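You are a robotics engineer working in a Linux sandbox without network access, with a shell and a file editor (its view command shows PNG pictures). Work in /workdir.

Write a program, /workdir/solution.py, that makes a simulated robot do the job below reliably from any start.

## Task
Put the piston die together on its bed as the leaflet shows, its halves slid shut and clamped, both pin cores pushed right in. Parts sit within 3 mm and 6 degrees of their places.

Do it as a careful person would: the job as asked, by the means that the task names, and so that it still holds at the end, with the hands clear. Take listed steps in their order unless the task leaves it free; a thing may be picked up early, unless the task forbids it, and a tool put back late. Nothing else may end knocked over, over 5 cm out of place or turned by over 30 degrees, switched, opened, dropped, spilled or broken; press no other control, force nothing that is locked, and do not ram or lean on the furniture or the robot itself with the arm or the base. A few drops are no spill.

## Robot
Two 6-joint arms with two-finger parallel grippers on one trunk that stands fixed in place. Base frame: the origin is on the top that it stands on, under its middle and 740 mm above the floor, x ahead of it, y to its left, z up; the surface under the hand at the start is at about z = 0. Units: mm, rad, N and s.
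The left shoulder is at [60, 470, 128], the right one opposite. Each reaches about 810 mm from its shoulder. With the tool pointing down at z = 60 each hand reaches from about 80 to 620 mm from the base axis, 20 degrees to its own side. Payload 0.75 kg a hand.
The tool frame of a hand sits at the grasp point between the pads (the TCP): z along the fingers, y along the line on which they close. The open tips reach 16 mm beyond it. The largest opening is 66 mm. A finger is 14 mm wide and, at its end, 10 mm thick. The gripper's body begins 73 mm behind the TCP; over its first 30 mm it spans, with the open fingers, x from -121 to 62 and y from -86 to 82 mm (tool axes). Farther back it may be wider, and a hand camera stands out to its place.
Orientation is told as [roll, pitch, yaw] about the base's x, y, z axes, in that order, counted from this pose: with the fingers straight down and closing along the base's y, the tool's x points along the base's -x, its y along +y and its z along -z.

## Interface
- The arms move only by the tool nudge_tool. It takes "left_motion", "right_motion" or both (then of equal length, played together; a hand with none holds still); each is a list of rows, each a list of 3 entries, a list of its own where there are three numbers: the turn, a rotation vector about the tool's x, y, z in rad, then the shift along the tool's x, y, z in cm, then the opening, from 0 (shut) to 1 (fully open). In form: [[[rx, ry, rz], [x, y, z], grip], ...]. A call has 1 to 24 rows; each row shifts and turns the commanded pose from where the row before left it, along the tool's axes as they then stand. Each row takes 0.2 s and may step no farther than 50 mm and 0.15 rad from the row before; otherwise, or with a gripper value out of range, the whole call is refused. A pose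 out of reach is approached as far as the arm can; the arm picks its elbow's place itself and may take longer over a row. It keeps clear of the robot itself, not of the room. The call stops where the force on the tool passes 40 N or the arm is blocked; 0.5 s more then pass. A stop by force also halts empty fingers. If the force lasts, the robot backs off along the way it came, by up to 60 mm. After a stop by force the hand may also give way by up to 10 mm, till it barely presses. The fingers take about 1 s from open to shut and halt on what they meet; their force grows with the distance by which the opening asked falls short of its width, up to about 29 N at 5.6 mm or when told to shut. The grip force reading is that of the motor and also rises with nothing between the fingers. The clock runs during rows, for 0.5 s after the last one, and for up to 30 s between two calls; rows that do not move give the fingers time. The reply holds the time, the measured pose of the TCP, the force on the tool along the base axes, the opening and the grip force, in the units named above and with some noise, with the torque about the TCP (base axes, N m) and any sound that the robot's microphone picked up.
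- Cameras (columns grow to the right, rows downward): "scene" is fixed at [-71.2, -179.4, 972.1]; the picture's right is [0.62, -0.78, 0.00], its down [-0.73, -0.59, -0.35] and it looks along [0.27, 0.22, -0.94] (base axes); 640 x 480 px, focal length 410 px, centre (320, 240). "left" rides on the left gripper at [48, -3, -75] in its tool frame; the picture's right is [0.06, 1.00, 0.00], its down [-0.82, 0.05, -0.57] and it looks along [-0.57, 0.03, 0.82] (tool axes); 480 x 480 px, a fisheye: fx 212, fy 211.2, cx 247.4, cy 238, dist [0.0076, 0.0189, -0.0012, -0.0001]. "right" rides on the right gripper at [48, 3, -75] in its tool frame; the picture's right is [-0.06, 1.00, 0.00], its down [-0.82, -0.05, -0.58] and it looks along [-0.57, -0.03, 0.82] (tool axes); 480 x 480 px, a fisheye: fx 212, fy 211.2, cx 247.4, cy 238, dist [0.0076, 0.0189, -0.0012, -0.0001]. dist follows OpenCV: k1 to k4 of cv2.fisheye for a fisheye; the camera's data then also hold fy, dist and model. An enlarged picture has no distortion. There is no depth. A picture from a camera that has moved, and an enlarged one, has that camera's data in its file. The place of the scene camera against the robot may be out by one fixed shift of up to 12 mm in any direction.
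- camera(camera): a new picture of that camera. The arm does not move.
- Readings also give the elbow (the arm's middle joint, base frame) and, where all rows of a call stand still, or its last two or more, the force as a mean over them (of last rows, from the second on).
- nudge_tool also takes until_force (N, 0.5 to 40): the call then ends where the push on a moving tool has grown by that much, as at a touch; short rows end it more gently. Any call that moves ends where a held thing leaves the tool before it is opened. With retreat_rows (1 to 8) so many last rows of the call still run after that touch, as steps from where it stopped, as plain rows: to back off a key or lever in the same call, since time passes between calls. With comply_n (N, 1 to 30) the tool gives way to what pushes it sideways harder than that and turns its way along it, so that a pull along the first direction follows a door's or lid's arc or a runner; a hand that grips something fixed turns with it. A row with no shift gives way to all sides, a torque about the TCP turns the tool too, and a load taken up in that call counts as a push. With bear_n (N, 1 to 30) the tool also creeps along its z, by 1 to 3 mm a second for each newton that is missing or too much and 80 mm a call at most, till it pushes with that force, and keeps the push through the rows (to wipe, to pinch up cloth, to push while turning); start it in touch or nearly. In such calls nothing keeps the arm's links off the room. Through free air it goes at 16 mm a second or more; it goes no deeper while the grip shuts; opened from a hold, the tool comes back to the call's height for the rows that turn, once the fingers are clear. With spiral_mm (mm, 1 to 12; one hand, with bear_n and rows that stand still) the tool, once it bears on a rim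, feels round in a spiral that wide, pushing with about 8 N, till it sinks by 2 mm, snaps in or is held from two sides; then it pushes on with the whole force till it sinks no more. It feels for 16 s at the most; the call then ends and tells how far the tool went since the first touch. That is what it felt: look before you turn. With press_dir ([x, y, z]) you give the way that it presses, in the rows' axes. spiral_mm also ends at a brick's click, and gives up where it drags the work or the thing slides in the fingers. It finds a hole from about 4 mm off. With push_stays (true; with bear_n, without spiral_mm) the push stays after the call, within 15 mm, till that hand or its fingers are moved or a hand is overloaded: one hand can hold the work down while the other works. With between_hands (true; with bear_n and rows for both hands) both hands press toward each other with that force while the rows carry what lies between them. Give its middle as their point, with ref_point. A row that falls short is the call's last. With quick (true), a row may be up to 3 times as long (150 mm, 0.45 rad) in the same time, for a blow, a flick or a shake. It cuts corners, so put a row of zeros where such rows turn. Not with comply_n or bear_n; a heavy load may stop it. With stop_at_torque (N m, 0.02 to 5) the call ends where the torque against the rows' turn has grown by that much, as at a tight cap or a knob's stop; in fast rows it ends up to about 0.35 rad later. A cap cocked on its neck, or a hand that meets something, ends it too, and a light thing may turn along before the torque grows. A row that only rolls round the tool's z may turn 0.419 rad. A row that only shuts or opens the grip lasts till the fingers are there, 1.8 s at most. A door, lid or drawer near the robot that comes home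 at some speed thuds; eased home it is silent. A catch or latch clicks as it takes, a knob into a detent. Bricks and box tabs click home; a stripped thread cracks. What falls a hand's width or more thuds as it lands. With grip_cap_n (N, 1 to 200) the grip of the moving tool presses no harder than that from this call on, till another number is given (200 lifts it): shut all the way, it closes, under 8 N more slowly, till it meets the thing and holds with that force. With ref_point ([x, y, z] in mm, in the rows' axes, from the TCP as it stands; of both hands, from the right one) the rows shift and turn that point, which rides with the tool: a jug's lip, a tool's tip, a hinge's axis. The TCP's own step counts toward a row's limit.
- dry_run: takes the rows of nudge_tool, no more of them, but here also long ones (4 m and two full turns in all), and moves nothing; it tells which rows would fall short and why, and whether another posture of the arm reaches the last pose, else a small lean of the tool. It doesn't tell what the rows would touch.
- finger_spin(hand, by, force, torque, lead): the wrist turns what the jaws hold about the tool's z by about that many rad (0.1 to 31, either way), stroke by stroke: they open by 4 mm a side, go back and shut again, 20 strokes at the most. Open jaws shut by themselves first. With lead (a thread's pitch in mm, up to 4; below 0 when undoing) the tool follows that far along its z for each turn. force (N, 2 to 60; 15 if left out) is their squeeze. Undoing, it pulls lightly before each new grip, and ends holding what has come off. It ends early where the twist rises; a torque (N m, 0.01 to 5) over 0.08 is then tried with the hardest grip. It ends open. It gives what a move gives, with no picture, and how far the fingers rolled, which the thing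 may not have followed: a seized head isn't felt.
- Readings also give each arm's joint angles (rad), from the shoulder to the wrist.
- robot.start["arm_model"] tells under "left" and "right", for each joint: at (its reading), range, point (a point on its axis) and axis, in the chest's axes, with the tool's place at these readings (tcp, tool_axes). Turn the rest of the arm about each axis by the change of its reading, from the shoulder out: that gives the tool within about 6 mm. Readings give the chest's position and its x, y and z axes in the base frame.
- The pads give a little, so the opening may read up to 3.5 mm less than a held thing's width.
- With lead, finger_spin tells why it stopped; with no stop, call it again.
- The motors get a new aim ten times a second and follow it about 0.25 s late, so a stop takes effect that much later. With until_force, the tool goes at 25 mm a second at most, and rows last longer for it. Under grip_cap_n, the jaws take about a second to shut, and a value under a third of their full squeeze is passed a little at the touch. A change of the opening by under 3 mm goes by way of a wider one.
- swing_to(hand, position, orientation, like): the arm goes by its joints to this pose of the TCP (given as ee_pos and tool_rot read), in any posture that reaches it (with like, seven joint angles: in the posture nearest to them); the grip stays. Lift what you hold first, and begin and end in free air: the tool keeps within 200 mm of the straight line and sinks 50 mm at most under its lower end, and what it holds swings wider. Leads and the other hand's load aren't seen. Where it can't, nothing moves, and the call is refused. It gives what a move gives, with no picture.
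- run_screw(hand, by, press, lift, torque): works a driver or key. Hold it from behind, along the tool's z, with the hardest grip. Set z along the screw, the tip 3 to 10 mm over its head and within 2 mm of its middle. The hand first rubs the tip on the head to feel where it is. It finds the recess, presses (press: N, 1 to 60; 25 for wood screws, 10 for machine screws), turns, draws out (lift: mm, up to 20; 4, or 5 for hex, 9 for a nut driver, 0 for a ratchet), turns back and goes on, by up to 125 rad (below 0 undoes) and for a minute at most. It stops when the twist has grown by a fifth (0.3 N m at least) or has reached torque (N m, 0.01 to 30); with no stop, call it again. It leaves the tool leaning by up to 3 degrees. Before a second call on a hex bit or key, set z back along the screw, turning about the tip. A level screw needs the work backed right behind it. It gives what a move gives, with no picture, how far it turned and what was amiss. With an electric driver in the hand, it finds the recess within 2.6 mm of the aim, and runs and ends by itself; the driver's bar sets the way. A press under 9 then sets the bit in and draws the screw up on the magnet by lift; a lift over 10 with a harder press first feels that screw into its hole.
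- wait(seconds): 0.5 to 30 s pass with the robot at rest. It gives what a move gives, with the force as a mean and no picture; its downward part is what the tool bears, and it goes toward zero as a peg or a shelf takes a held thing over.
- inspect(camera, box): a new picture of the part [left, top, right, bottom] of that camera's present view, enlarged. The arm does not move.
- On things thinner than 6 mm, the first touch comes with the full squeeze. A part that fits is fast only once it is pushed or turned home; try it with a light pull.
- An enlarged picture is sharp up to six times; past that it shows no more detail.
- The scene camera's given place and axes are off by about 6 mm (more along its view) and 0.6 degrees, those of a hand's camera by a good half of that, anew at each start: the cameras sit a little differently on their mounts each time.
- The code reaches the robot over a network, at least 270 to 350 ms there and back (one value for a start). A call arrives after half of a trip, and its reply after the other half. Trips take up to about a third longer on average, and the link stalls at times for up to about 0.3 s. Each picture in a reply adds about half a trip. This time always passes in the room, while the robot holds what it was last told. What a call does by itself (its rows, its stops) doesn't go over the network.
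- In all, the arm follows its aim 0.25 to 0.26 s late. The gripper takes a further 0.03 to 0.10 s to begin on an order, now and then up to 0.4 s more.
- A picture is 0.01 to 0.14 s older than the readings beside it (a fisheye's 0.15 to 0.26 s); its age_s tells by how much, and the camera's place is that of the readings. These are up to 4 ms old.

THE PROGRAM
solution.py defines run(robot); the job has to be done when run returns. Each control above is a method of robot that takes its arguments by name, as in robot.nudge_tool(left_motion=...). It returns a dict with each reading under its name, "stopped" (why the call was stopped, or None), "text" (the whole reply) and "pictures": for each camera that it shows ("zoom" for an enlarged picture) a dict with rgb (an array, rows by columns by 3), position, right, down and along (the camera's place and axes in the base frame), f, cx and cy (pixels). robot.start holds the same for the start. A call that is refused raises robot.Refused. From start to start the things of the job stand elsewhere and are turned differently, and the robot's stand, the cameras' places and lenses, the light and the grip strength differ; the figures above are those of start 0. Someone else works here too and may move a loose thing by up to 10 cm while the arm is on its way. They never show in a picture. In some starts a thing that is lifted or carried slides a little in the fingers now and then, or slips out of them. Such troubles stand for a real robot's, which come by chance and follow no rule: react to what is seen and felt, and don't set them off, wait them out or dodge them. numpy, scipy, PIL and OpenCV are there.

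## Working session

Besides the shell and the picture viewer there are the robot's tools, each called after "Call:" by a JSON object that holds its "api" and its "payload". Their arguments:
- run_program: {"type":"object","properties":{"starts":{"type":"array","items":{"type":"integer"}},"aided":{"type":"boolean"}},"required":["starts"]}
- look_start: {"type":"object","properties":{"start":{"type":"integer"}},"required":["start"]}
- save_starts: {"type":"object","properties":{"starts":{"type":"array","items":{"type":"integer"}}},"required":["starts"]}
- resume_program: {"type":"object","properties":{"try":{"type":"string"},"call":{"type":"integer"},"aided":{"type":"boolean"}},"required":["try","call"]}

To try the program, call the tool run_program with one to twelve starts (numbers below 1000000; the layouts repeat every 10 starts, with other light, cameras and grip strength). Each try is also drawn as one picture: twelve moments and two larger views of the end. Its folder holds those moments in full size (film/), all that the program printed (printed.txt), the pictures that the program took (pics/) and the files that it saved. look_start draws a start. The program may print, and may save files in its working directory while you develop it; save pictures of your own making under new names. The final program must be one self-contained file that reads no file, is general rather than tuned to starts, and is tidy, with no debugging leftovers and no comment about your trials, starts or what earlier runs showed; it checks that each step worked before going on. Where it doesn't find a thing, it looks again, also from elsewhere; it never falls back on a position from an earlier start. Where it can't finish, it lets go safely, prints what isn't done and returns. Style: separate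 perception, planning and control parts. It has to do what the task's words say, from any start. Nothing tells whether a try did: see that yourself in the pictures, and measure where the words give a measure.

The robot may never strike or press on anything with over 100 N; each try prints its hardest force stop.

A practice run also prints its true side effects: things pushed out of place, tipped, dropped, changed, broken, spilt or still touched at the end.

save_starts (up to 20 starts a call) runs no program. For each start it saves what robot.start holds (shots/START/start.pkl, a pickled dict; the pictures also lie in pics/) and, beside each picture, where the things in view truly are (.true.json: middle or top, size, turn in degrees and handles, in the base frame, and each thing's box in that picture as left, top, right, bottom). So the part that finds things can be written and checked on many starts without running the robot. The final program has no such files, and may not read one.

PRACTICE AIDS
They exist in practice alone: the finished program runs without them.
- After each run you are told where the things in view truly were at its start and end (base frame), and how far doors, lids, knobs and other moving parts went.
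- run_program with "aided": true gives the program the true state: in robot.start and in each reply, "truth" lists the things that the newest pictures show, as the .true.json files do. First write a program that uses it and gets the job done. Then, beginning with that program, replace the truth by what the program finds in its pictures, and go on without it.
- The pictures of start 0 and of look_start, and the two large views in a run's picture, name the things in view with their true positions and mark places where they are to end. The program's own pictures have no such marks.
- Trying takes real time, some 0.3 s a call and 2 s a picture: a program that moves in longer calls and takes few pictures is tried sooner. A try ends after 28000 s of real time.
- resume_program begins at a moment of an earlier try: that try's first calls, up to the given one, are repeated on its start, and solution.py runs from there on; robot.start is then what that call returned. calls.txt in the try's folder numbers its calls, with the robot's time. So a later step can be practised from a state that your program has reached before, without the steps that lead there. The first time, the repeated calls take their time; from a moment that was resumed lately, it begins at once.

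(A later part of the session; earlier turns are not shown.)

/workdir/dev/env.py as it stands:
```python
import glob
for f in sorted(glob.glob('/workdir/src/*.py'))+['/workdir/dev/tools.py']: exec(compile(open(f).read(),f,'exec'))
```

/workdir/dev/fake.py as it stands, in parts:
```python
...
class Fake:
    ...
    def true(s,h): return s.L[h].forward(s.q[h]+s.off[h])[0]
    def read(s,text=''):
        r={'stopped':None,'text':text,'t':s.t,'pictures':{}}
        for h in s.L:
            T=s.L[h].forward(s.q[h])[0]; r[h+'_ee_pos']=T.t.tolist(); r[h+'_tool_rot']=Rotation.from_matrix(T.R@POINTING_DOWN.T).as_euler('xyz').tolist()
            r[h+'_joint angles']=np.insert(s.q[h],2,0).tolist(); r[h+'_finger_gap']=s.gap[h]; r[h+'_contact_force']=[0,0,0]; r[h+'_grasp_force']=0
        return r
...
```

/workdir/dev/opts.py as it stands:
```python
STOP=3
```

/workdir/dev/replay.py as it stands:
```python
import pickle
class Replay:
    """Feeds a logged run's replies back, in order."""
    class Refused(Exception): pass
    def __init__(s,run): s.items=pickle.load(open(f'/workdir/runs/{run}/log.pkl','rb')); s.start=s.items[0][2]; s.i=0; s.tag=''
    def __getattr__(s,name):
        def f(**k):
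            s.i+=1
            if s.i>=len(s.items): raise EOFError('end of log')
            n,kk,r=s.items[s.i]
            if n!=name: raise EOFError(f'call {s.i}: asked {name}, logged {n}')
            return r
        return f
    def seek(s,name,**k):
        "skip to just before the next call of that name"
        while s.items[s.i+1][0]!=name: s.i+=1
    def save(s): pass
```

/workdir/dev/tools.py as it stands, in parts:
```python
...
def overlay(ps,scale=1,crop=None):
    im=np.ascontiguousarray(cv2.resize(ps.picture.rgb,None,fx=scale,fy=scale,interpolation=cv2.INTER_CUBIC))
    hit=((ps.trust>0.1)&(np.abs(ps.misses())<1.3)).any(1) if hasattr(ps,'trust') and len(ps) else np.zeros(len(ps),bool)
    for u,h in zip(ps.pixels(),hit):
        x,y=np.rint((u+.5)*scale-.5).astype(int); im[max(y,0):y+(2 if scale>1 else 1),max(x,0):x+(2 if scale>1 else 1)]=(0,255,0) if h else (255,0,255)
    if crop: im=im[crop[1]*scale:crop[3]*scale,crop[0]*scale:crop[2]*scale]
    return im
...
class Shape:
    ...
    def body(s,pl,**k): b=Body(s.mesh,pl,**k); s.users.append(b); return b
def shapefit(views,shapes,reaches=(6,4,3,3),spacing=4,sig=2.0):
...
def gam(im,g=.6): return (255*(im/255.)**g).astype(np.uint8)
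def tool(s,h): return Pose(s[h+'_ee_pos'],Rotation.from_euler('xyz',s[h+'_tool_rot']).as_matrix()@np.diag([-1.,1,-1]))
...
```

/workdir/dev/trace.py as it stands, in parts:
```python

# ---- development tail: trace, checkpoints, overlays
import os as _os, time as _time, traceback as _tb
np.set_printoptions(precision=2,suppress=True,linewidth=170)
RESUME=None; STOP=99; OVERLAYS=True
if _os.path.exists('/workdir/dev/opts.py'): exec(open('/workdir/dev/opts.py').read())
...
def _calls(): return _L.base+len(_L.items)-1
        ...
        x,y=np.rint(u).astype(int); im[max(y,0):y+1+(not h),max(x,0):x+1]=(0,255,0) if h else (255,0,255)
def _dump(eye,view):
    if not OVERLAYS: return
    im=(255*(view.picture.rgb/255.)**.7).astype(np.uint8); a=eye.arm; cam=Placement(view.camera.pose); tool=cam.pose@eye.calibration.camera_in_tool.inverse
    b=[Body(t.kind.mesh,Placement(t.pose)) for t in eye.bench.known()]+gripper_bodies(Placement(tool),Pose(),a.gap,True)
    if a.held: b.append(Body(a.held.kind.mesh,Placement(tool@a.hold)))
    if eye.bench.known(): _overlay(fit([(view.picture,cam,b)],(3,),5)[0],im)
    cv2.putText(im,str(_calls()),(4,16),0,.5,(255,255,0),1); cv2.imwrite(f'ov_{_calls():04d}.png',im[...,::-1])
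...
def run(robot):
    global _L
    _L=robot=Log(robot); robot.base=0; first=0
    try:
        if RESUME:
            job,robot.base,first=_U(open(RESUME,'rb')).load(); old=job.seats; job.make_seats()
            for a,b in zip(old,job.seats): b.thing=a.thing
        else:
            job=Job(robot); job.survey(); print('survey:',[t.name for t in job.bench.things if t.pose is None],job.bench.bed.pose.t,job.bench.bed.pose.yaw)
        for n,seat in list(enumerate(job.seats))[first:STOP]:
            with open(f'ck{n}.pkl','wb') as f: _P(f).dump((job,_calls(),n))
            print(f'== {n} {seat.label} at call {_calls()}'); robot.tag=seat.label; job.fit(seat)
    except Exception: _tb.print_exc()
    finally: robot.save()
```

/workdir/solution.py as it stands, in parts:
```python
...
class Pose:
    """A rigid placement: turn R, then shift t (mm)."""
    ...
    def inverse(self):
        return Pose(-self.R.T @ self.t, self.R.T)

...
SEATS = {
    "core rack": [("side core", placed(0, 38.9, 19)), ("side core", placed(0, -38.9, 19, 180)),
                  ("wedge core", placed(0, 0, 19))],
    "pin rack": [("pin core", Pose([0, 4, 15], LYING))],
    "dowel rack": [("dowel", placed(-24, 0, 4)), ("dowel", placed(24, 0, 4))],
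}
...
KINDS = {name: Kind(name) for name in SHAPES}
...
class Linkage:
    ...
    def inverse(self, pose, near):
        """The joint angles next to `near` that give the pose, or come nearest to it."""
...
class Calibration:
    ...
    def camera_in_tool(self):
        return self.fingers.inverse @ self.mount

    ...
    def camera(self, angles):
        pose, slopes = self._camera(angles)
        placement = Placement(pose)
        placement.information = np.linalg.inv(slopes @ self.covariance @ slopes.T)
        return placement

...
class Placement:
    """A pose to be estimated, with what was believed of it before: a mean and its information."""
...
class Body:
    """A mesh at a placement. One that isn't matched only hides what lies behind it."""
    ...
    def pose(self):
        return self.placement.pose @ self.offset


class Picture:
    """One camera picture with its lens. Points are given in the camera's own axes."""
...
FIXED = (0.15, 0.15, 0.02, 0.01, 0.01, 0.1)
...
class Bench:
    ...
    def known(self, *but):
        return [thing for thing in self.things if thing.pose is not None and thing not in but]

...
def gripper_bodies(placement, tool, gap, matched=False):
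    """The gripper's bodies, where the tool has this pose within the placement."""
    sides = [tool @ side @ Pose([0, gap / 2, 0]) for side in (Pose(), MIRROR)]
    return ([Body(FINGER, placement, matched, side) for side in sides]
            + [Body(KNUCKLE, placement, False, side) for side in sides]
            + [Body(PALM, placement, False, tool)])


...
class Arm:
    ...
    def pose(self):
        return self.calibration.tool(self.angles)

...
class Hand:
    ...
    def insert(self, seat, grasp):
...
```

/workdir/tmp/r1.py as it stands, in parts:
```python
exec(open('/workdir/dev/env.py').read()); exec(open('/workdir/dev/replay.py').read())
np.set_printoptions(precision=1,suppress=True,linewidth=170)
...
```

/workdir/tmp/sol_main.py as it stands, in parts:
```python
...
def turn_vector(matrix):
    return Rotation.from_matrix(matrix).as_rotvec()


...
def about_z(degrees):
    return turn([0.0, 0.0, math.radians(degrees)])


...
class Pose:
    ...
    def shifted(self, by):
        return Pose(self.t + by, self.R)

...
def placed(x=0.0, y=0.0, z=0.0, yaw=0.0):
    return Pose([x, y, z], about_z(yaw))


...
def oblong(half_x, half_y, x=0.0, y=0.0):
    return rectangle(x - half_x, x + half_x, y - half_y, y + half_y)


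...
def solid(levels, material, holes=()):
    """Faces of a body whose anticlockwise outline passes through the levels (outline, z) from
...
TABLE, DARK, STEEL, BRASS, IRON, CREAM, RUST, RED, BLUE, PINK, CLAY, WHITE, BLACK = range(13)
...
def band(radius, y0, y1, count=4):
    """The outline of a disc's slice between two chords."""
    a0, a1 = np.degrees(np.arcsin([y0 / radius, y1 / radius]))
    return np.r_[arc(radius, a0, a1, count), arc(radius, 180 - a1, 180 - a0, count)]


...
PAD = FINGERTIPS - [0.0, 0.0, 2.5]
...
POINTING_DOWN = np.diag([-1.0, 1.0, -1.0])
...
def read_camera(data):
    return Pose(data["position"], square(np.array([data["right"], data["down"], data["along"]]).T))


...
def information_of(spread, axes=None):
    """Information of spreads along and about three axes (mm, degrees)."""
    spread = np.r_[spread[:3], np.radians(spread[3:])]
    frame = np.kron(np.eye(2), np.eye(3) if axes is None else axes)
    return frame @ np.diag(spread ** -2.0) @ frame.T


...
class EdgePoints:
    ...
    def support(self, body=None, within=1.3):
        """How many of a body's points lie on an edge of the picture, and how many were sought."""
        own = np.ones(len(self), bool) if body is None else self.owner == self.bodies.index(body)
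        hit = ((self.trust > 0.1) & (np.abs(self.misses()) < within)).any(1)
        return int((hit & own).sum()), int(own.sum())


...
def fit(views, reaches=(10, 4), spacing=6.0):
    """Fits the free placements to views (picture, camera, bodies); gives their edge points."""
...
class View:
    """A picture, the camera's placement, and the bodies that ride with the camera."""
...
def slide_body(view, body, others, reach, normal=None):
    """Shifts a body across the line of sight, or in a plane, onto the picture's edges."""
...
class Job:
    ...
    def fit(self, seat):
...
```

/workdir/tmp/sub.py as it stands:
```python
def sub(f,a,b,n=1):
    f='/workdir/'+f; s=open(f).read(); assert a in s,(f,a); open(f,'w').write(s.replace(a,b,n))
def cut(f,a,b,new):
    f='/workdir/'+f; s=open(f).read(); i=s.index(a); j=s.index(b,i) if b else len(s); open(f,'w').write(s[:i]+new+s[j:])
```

View /workdir/tmp/m.png

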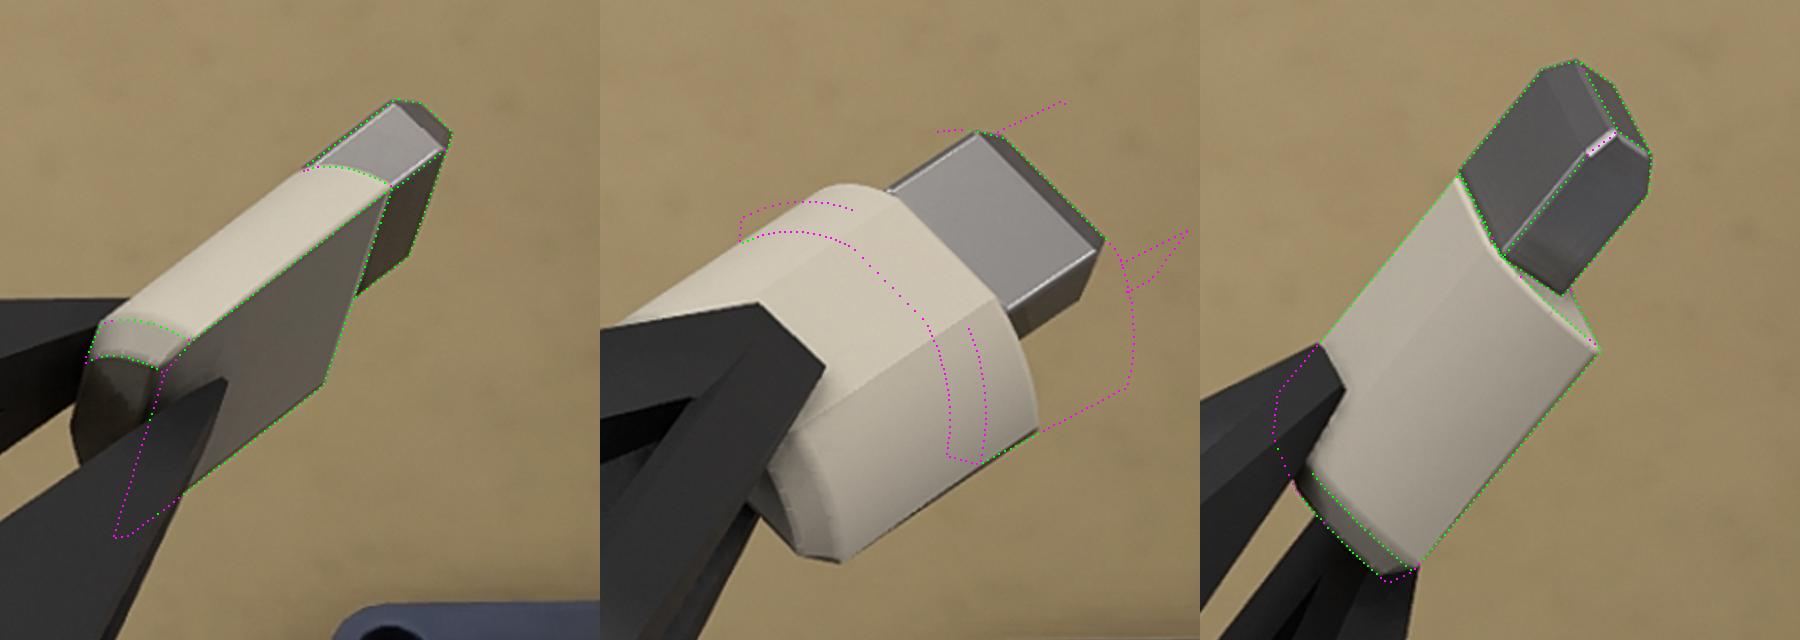

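```bash
cd /workdir && python - <<'E'
import sys; sys.path.insert(0,'tmp')
from sub import *
sub('dev/trace.py',"def _dump(eye,view):\n    if not OVERLAYS: return\n","""_S={}
def _m(p): return (p.t,p.R)
def _dump(eye,view):
    a=eye.arm; tool=view.camera.pose@eye.calibration.camera_in_tool.inverse
    _S[_calls()]=dict(i=len(_L.items)-1,hand=a.hand,cam=_m(view.camera.pose),tool=_m(tool),gap=a.gap,things=[(eye.bench.things.index(t),t.name,_m(t.pose),t.fitted) for t in eye.bench.known()],held=a.held and (a.held.name,_m(tool@a.hold)))
    if not OVERLAYS: return
""")
sub('dev/trace.py',"finally: robot.save()","finally: robot.save(); _pickle.dump(_S,open('states.pkl','wb'))")
E
cat >> dev/tools.py <<'E'
import pickle
class Run:
    def __init__(s,n):
        s.dir=glob.glob(f'/workdir/runs/{n:03d}_*')[0]; s.log=pickle.load(open(s.dir+'/log.pkl','rb')); s.states=pickle.load(open(s.dir+'/states.pkl','rb'))
    def picture(s,c):
        st=s.states[c]; d=list(s.log[st['i']][2]['pictures'].values())[0]
        return Picture(d,Picture(s.log[0][2]['pictures'][st['hand']]).table,'zoom' not in s.log[st['i']][2]['pictures'])
    def view(s,c,shapes={},spread=(2,2,2,3,3,3),shared=None):
        """picture, camera, bodies; things free; shared: dict idx->Placement"""
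        st=s.states[c]; cam=Placement(Pose(*st['cam']),(2,2,2,1,1,1)); out=[]
        def mk(name,pl,**k): return shapes[name].body(pl,**k) if name in shapes else Body(KINDS[name].mesh,pl,**k)
        for idx,name,p,_ in st['things']:
            pl=Placement(Pose(*p),None if name=='bed' else FIXED if name in SEATS else spread)
            if shared is not None: pl=shared.setdefault(idx,pl)
            out.append(mk(name,pl))
        if st['held']: out.append(mk(st['held'][0],Placement(Pose(*st['held'][1]),spread)))
        return s.picture(c),cam,out+gripper_bodies(cam,cam.pose.inverse@Pose(*st['tool']),st['gap'])
def sheet(sets,cols=4,size=440,g=.7):
    ims=[]
    for p in sets:
        q=copy.copy(p); q.picture=copy.copy(p.picture); q.picture.rgb=gam(p.picture.rgb,g); im=overlay(q,1); ims.append(im if im.shape[0]==im.shape[1]==size else cv2.resize(im[:,(im.shape[1]-im.shape[0])//2:][:,:im.shape[0]],(size,size),interpolation=cv2.INTER_AREA))
    while len(ims)%cols: ims.append(ims[0]*0)
    cv2.imwrite('/workdir/tmp/m.png',np.vstack([np.hstack(ims[i:i+cols]) for i in range(0,len(ims),cols)])[...,::-1])
E
# regenerate states for run 16 by replay with its own code
mkdir -p tmp/rp && cd tmp/rp && python - <<'E'
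src=open('/workdir/runs/016_start9/solution.py').read(); src=src[:src.index('# ---- development tail')]
exec(src+open('/workdir/dev/trace.py').read().replace("OVERLAYS=True","OVERLAYS=False")+'\n'+open('/workdir/dev/replay.py').read())
import io,contextlib
with contextlib.redirect_stdout(io.StringIO()): run(Replay('016_start9'))
E
cp states.pkl /workdir/runs/016_start9/; ls
```

```text
ck0.pkl
ck1.pkl
ck2.pkl
log.pkl
states.pkl
```

```bash
cd /workdir && cat > tmp/f1.py <<'E'
exec(open('/workdir/dev/env.py').read()); import pickle
def side(r=19.2,y0=6.7,y1=17.5,h=31.5,cr=2.3,ch=3.5,cy=2.2,tx=9.3,ty=3.6,yc=12.8,tl=14.3,tc=2.5,tcw=1.6):
    body=band(r,y0,y1,6); top=band(r-cr,y0,y1-cy,6)
    return solid([(body,0),(body,h-ch),(top,h)],CREAM)+solid([(oblong(tx-tcw,ty-tcw,0,yc),-tl),(oblong(tx,ty,0,yc),tc-tl),(oblong(tx,ty,0,yc),0)],STEEL)
def wedge(r=19.1,y=5.8,h=31.5,cr=2.1,ch=3.0,tx=12.5,ty=4.4,tl=14.3,tc=2.5,tcw=1.6):
    body=band(r,-y,y,4); top=band(r-cr,-y,y,4)
    return solid([(body,0),(body,h-ch),(top,h)],RUST)+solid([(oblong(tx-tcw,ty-tcw),-tl),(oblong(tx,ty),tc-tl),(oblong(tx,ty),0)],STEEL)
S=Shape(side); W=Shape(wedge); D=pickle.load(open('runs/019_start9/show.pkl','rb'))
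T=[([197.4,-65.0,397.9],[1.082,-1.543,-2.395]),([197.8,-64.2,397.6],[1.56,0.016,-2.885]),([196.1,-59.8,405.5],[2.504,-0.506,2.794])]
views=[]; off=None
for d,(t,o) in zip(D,T):
    tool=Pose(t,Rotation.from_euler('xyz',o).as_matrix()@POINTING_DOWN); R=POINTING_DOWN
    p0=tool@Pose(np.array([0,12.1,22.5])-R@PAD,R).inverse
    pl=Placement(p0 if off is None else p0.shifted(off),(15,15,15,8,8,8)); cam=Placement(read_camera(d)); pic=Picture(d)
    b=S.body(pl); v=View(pic,cam,[])
    slide_body(v,b,[],150 if off is None else 30); pl.prior=pl.pose
    print(fit([(pic,cam,[b])],(20,12,8,4),4)[0].support())
    if off is None: off=pl.pose.t-p0.t
    pl.information=information_of((10,10,8,8,8,8),cam.pose.R); pl.prior=pl.pose
    views.append((pic,cam,[b]+gripper_bodies(pl,Pose(np.array([0,12.1,22.5])-R@PAD,R),10.7)))
r=Run(16); print(list(r.states)); sh={'side core':S,'wedge core':W}
a={}; views+=[r.view(c,sh,shared=a) for c in (19,21,23)]
a={}; views+=[r.view(c,sh,shared=a) for c in (96,98,100)]
views+=[r.view(c,sh) for c in (26,33,80,111)]
a={}; views+=[r.view(c,sh,shared=a) for c in (125,126)]
fit(views[3:],(8,6,4),4)
sets=shapefit(views,[S,W],(5,4,3,3),3)
sheet(sets,5,390)
bed=Pose(*r.states[126]['things'][0][2])
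for k,pl in a.items():
    if pl.pose.t[1]**2<900: q=bed.inverse@pl.pose; print(k,q.t,q.tilt,q.yaw)
E
OMP_NUM_THREADS=1 python tmp/f1.py
```

```text
(150, 223)
(136, 265)
(174, 284)
[5, 7, 9, 12, 14, 16, 19, 21, 23, 26, 30, 31, 33, 35, 37, 39, 41, 43, 45, 47, 49, 51, 53, 55, 57, 61, 62, 66, 68, 70, 73, 77, 78, 80, 82, 84, 86, 88, 92, 93, 96, 98, 100, 103, 108, 109, 111, 113, 115, 117, 119, 121, 125, 126]
side r=19.50, y0=6.98, y1=17.89, h=30.75, cr=2.44, ch=3.08, cy=1.86, tx=9.59, ty=3.80, yc=13.42, tl=15.35, tc=2.82, tcw=1.62
wedge r=19.77, y=5.85, h=29.65?, cr=2.67, ch=4.09, tx=13.19?, ty=5.22?, tl=16.69?, tc=0.11?, tcw=1.60?
0 [0. 0. 0.] 3.1945284701301985e-06 0.0
8 [ 2.23 -0.27 22.11] 5.669757488465508 1.196719504134331
9 [-0.06  4.51 31.16] 6.05524065169238 -179.0119618117121
10 [-0.52 -4.54 23.26] 5.427335802222581 179.6478697293942
```

View /workdir/tmp/m.png

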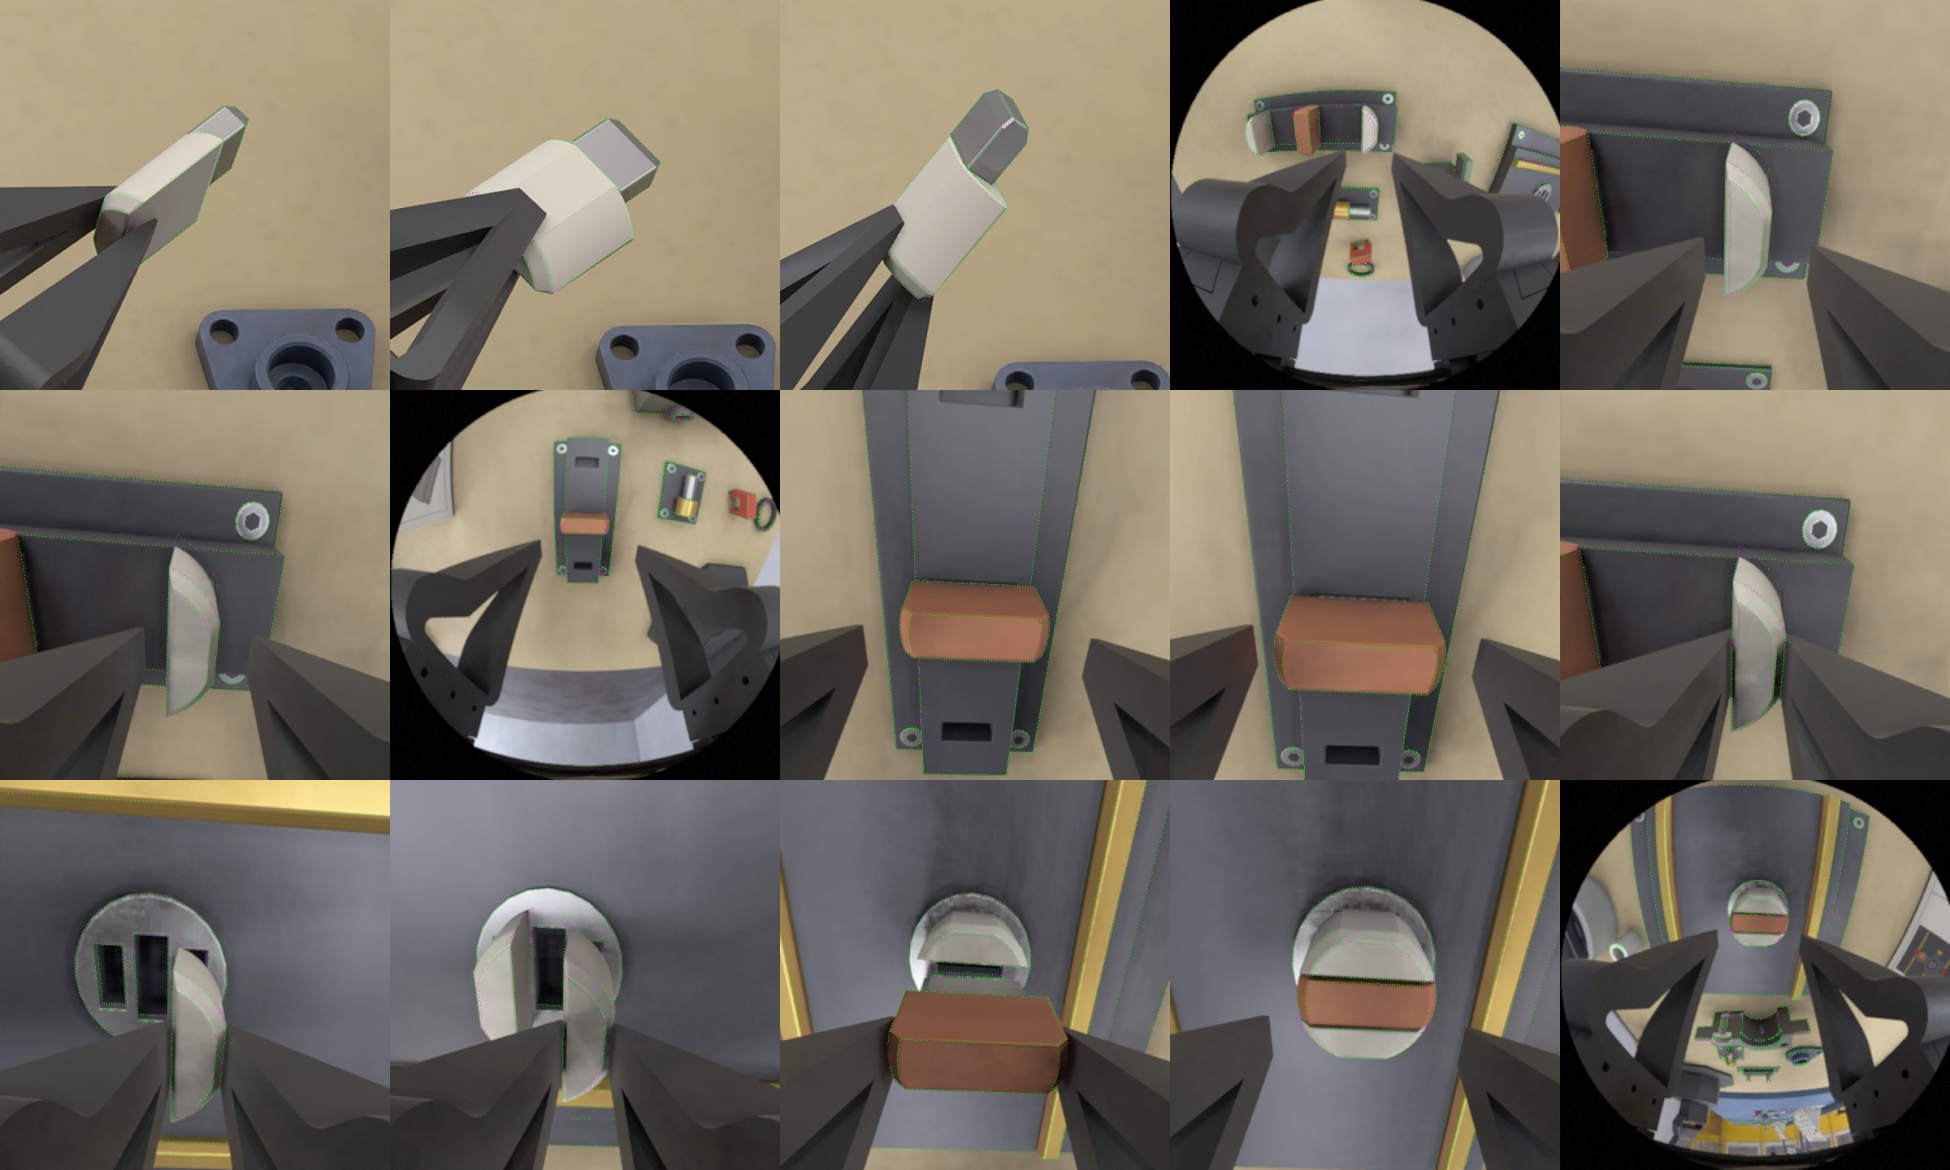

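```bash
cd /workdir && python - <<'E'
import json
T=json.load(open('shots/9/pics/000_scene.true.json'))
for t in T['things']: print({k:v for k,v in t.items() if k!='box'})
print([k for k in T if k!='things'])
E
cat >> tmp/f1.py <<'E'
ims=[]
for k,c in ((5,(150,120,330,420)),(8,(120,220,340,420)),(11,(110,120,330,420))):
    q=sets[k]; q.picture.rgb=gam(q.picture.rgb); im=overlay(q,3,(c[0],120,c[2],420)); ims.append(im)
cv2.imwrite('tmp/m.png',np.hstack(ims)[...,::-1])
for k in (3,6):
  B=views[k][2]; rack=[b for b in B if b.mesh is KINDS['core rack'].mesh][0]
  for b in B:
    if b in S.users+W.users: q=rack.pose.inverse@b.pose; print(k,q.t,np.degrees(turn_vector(q.R@about_z(q.yaw).T)),q.yaw)
E
OMP_NUM_THREADS=1 python tmp/f1.py | tail -6
```

```text
{'name': 'side core', 'centre': [275.0, 371.0, 28.0], 'size': [11.0, 36.0, 46.0], 'yaw': 90.0, 'tilt': 0, 'foot_top_z': [5.0, 51.0]}
{'name': 'side core', 'centre': [275.0, 269.0, 28.0], 'size': [11.0, 36.0, 46.0], 'yaw': -90.0, 'tilt': 0, 'foot_top_z': [5.0, 51.0]}
{'name': 'wedge core', 'centre': [275.0, 320.0, 28.0], 'size': [12.0, 38.0, 46.0], 'yaw': -90.0, 'tilt': 0, 'foot_top_z': [5.0, 51.0]}
{'name': 'left die half', 'centre': [181.0, 186.0, 24.0], 'size': [44.0, 150.0, 48.0], 'yaw': -81.0, 'tilt': 0, 'foot_top_z': [0.0, 48.0]}
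{'name': 'die clamp', 'centre': [11.0, 130.0, 17.0], 'size': [30.0, 16.0, 34.0], 'yaw': -71.0, 'tilt': 0, 'foot_top_z': [0.0, 34.0]}
{'name': 'pin core', 'centre': [170.0, 286.0, 15.0], 'size': [22.0, 22.0, 44.0], 'yaw': 0.0, 'tilt': 90, 'foot_top_z': [4.0, 26.0]}
{'name': 'dowel', 'centre': [206.0, -385.0, 19.0], 'size': [10.0, 10.0, 30.0], 'yaw': -90.0, 'tilt': 0, 'foot_top_z': [4.0, 34.0]}
{'name': 'right die half', 'centre': [211.0, -169.0, 24.0], 'size': [44.0, 150.0, 48.0], 'yaw': -81.0, 'tilt': 0, 'foot_top_z': [0.0, 48.0]}
{'name': 'die clamp', 'centre': [89.0, 276.0, 17.0], 'size': [30.0, 16.0, 34.0], 'yaw': -67.0, 'tilt': 0, 'foot_top_z': [0.0, 34.0]}
{'name': 'pin core', 'centre': [170.0, -286.0, 15.0], 'size': [22.0, 22.0, 44.0], 'yaw': 180.0, 'tilt': 90, 'foot_top_z': [4.0, 26.0]}
{'name': 'dowel', 'centre': [254.0, -385.0, 19.0], 'size': [10.0, 10.0, 30.0], 'yaw': -90.0, 'tilt': 0, 'foot_top_z': [4.0, 34.0]}
{'name': 'ring insert', 'centre': [14.0, 276.0, 5.0], 'size': [52.0, 52.0, 10.0], 'yaw': -119.0, 'tilt': 0, 'foot_top_z': [0.0, 10.0]}
{'name': 'crown die', 'centre': [316.0, -291.0, 12.0], 'size': [73.0, 70.0, 24.0], 'yaw': -115.0, 'tilt': 0, 'foot_top_z': [0.0, 24.0]}
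{'name': 'feeder sleeve', 'centre': [70.0, -37.0, 18.0], 'size': [26.0, 26.0, 36.0], 'yaw': -101.0, 'tilt': 0, 'foot_top_z': [0.0, 36.0]}
{'name': 'foam filter', 'centre': [75.0, -228.0, 9.0], 'size': [24.0, 24.0, 17.0], 'yaw': -90.0, 'tilt': 0, 'foot_top_z': [0.0, 17.0]}
{'name': 'pouring cup', 'centre': [11.0, -238.0, 20.0], 'size': [42.0, 42.0, 40.0], 'yaw': -77.0, 'tilt': 0, 'foot_top_z': [0.0, 40.0]}
['time_s']
3 [ 0.22 38.66 19.8 ] [-0.88  1.2  -0.  ] 1.1731553129298578
3 [  2.83 -39.09  20.54] [-0.55 -4.21  0.  ] -179.93176527799878
3 [-0.43  0.9  19.23] [ 0.93 -1.53 -0.  ] -1.138866170063472
6 [ -66.09 -320.36   30.42] [0.96 1.53 0.  ] 0.30490889849913916
6 [ -64.69 -319.83   26.38] [ 2.24  1.87 -0.  ] 179.44123496594813
6 [-0.23  1.   18.57] [0.07 0.06 0.  ] -0.27456081605412047
```

View /workdir/tmp/m.png

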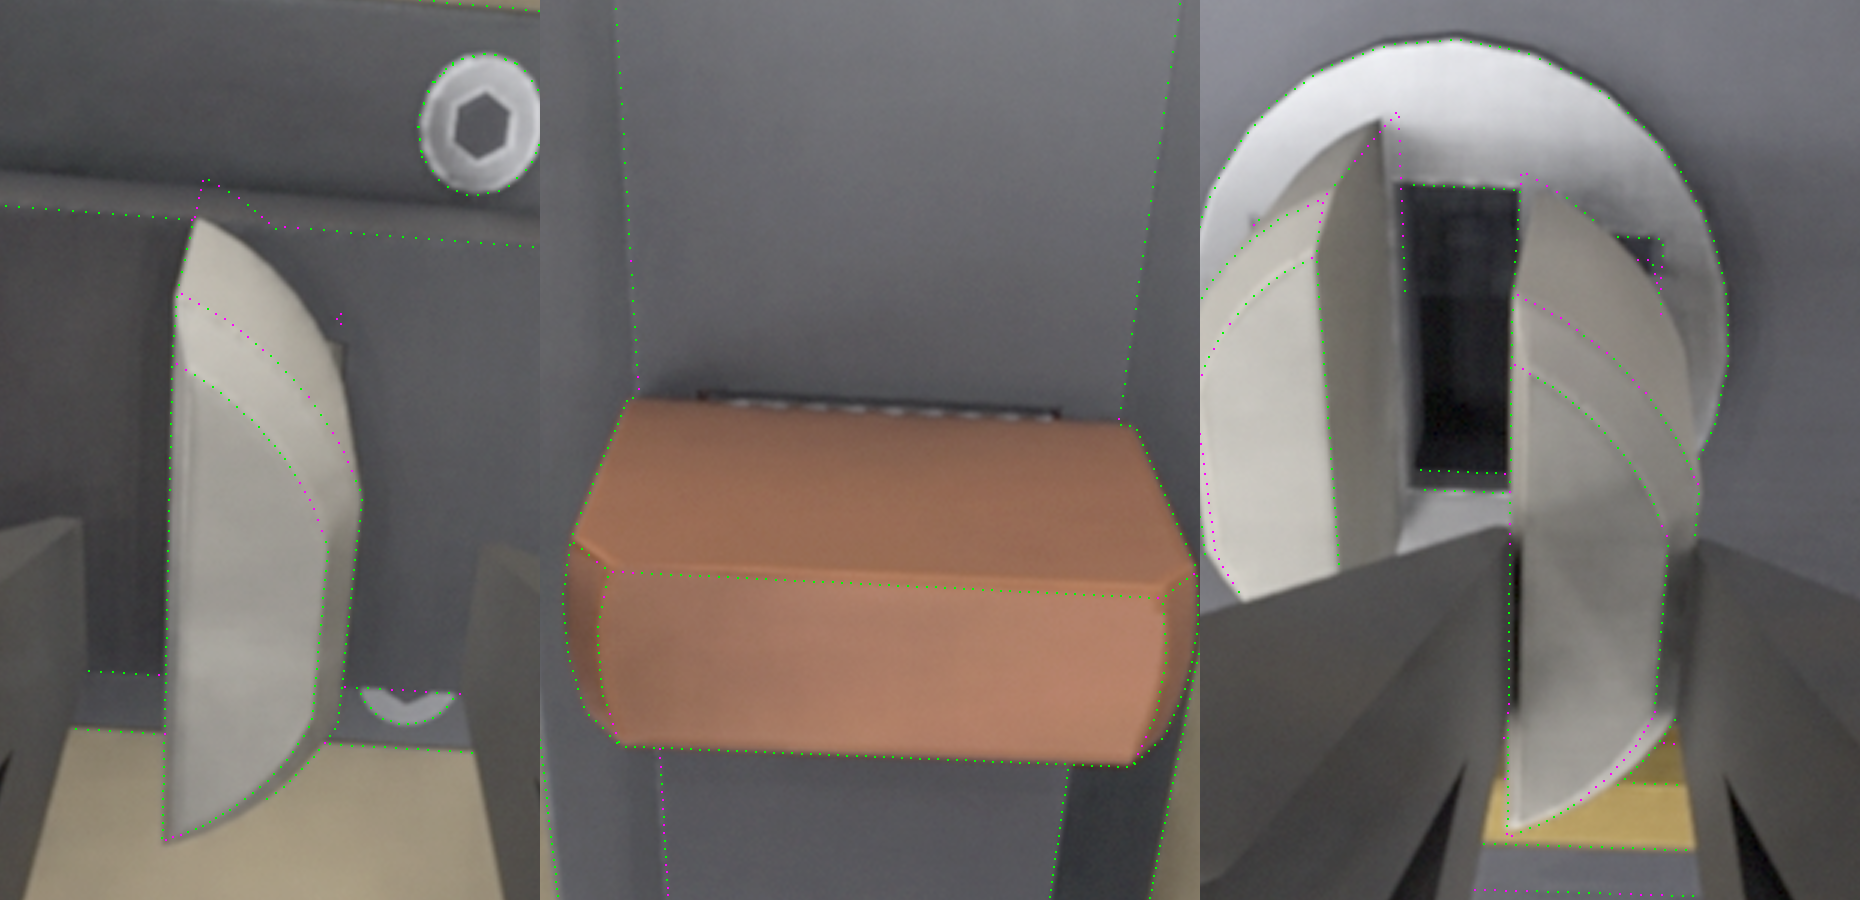

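```bash
cd /workdir && python - <<'E'
s=open('tmp/f1.py').read(); s=s[:s.index("r=Run(16)")]
s=s.replace("h=31.5,cr=2.3,ch=3.5,cy=2.2,tx=9.3,ty=3.6,yc=12.8,tl=14.3,tc=2.5","h=30,cr=2.3,ch=3.0,cy=2.0,tx=9.3,ty=3.7,yc=13,tl=16,tc=2.8").replace("h=31.5,cr=2.1,ch=3.0,tx=12.5,ty=4.4,tl=14.3,tc=2.5","h=30,cr=2.1,ch=3.0,tx=12.5,ty=4.4,tl=16,tc=2.8")
s=s.replace("W=Shape(wedge)","W=Shape(wedge,fixed=('tl','tc','tcw','tx','ty'))")
s+='''
r=Run(16); sh={'side core':S,'wedge core':W}
def seat(a,frame,L):
    for k,p in L: a[k].pose=a[k].prior=frame@p; a[k].information=information_of((.4,.4,.3,.3,.3,.5))
print([(t[0],t[1]) for t in r.states[19]['things']])
a={}; views+=[r.view(c,sh,shared=a) for c in (19,21,23)]; rack=a[6].pose
seat(a,rack,[(8,placed(0,38.9,21)),(9,placed(0,-38.9,21,180)),(10,placed(0,0,21))] if (a[8].pose.t[1]>a[9].pose.t[1]) else [(9,placed(0,38.9,21)),(8,placed(0,-38.9,21,180)),(10,placed(0,0,21))]); A=a
a={}; views+=[r.view(c,sh,shared=a) for c in (66,68,70)]; 
for k in (8,9,10): a[k].pose=A[k].pose; a[k].prior=A[k].prior; a[k].information=A[k].information
a={}; views+=[r.view(c,sh,shared=a) for c in (96,98,100)]; seat(a,rack,[(10,placed(0,0,21))])
a={}; views+=[r.view(c,sh,shared=a) for c in (125,126)]; bed=a[0].pose; seat(a,bed,[(8,placed(0,0,28)),(9,placed(0,0,28,180)),(10,placed(0,0,28))])
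b={}; views+=[r.view(c,sh,shared=b) for c in (92,)]; seat(b,bed,[(8,placed(0,0,28)),(9,placed(0,0,28,180))])
fit(views[3:],(5,4),4)
sets=shapefit(views,[S,W],(4,4,3,3),3)
sheet(sets,5,390)
for k in (8,9,10):
    for fr,pl in ((bed,a[k]),(rack,A[k])): q=fr.inverse@pl.pose; print(k,q.t,q.tilt,q.yaw)
'''
open('tmp/f1.py','w').write(s)
E
OMP_NUM_THREADS=1 python tmp/f1.py
```

```text
(142, 212)
(150, 253)
(206, 266)
[(0, 'bed'), (1, 'dowel rack'), (2, 'pin rack'), (3, 'dowel'), (4, 'dowel'), (5, 'pin core'), (6, 'core rack'), (7, 'pin rack'), (8, 'side core'), (9, 'side core'), (10, 'wedge core'), (11, 'pin core'), (12, 'left half'), (13, 'right half'), (14, 'crown die'), (15, 'clamp'), (16, 'clamp'), (17, 'pouring cup'), (18, 'foam filter'), (19, 'feeder sleeve'), (20, 'ring insert')]
side r=18.71, y0=6.33, y1=17.28, h=30.27, cr=2.34, ch=2.96, cy=1.92, tx=9.33, ty=3.77, yc=12.72, tl=15.11, tc=2.71, tcw=1.62
wedge r=19.58, y=5.85, h=28.67, cr=2.62, ch=3.90
8 [-0.52  0.04 27.03] 0.4340224526864003 -0.2854069435646175
8 [ 0.42 38.72 21.06] 0.19225474293405004 0.11132368019200002
9 [-0.09 -0.18 27.8 ] 0.5674244626726547 179.77712479146575
9 [  0.85 -39.23  21.1 ] 0.27325444351735517 -179.70953610513143
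10 [ 0.3  -0.43 28.69] 0.2283913381597885 -0.06919145696793562
10 [-0.68  0.26 20.97] 0.28610816590840565 -0.36030366472101494
```

```bash
cd /workdir && cat >> tmp/f1.py <<'E'
ims=[]
for k,c in ((5,(150,120,330,420)),(11,(120,220,340,420)),(12,(120,120,330,420))):
    q=sets[k]; q.picture.rgb=gam(q.picture.rgb); y0=120 if k!=12 else 60; im=overlay(q,3,(c[0],y0,c[2],y0+300)); ims.append(im)
cv2.imwrite('tmp/m.png',np.hstack(ims)[...,::-1])
E
OMP_NUM_THREADS=1 python tmp/f1.py >/dev/null
```

```text
(no output)
```

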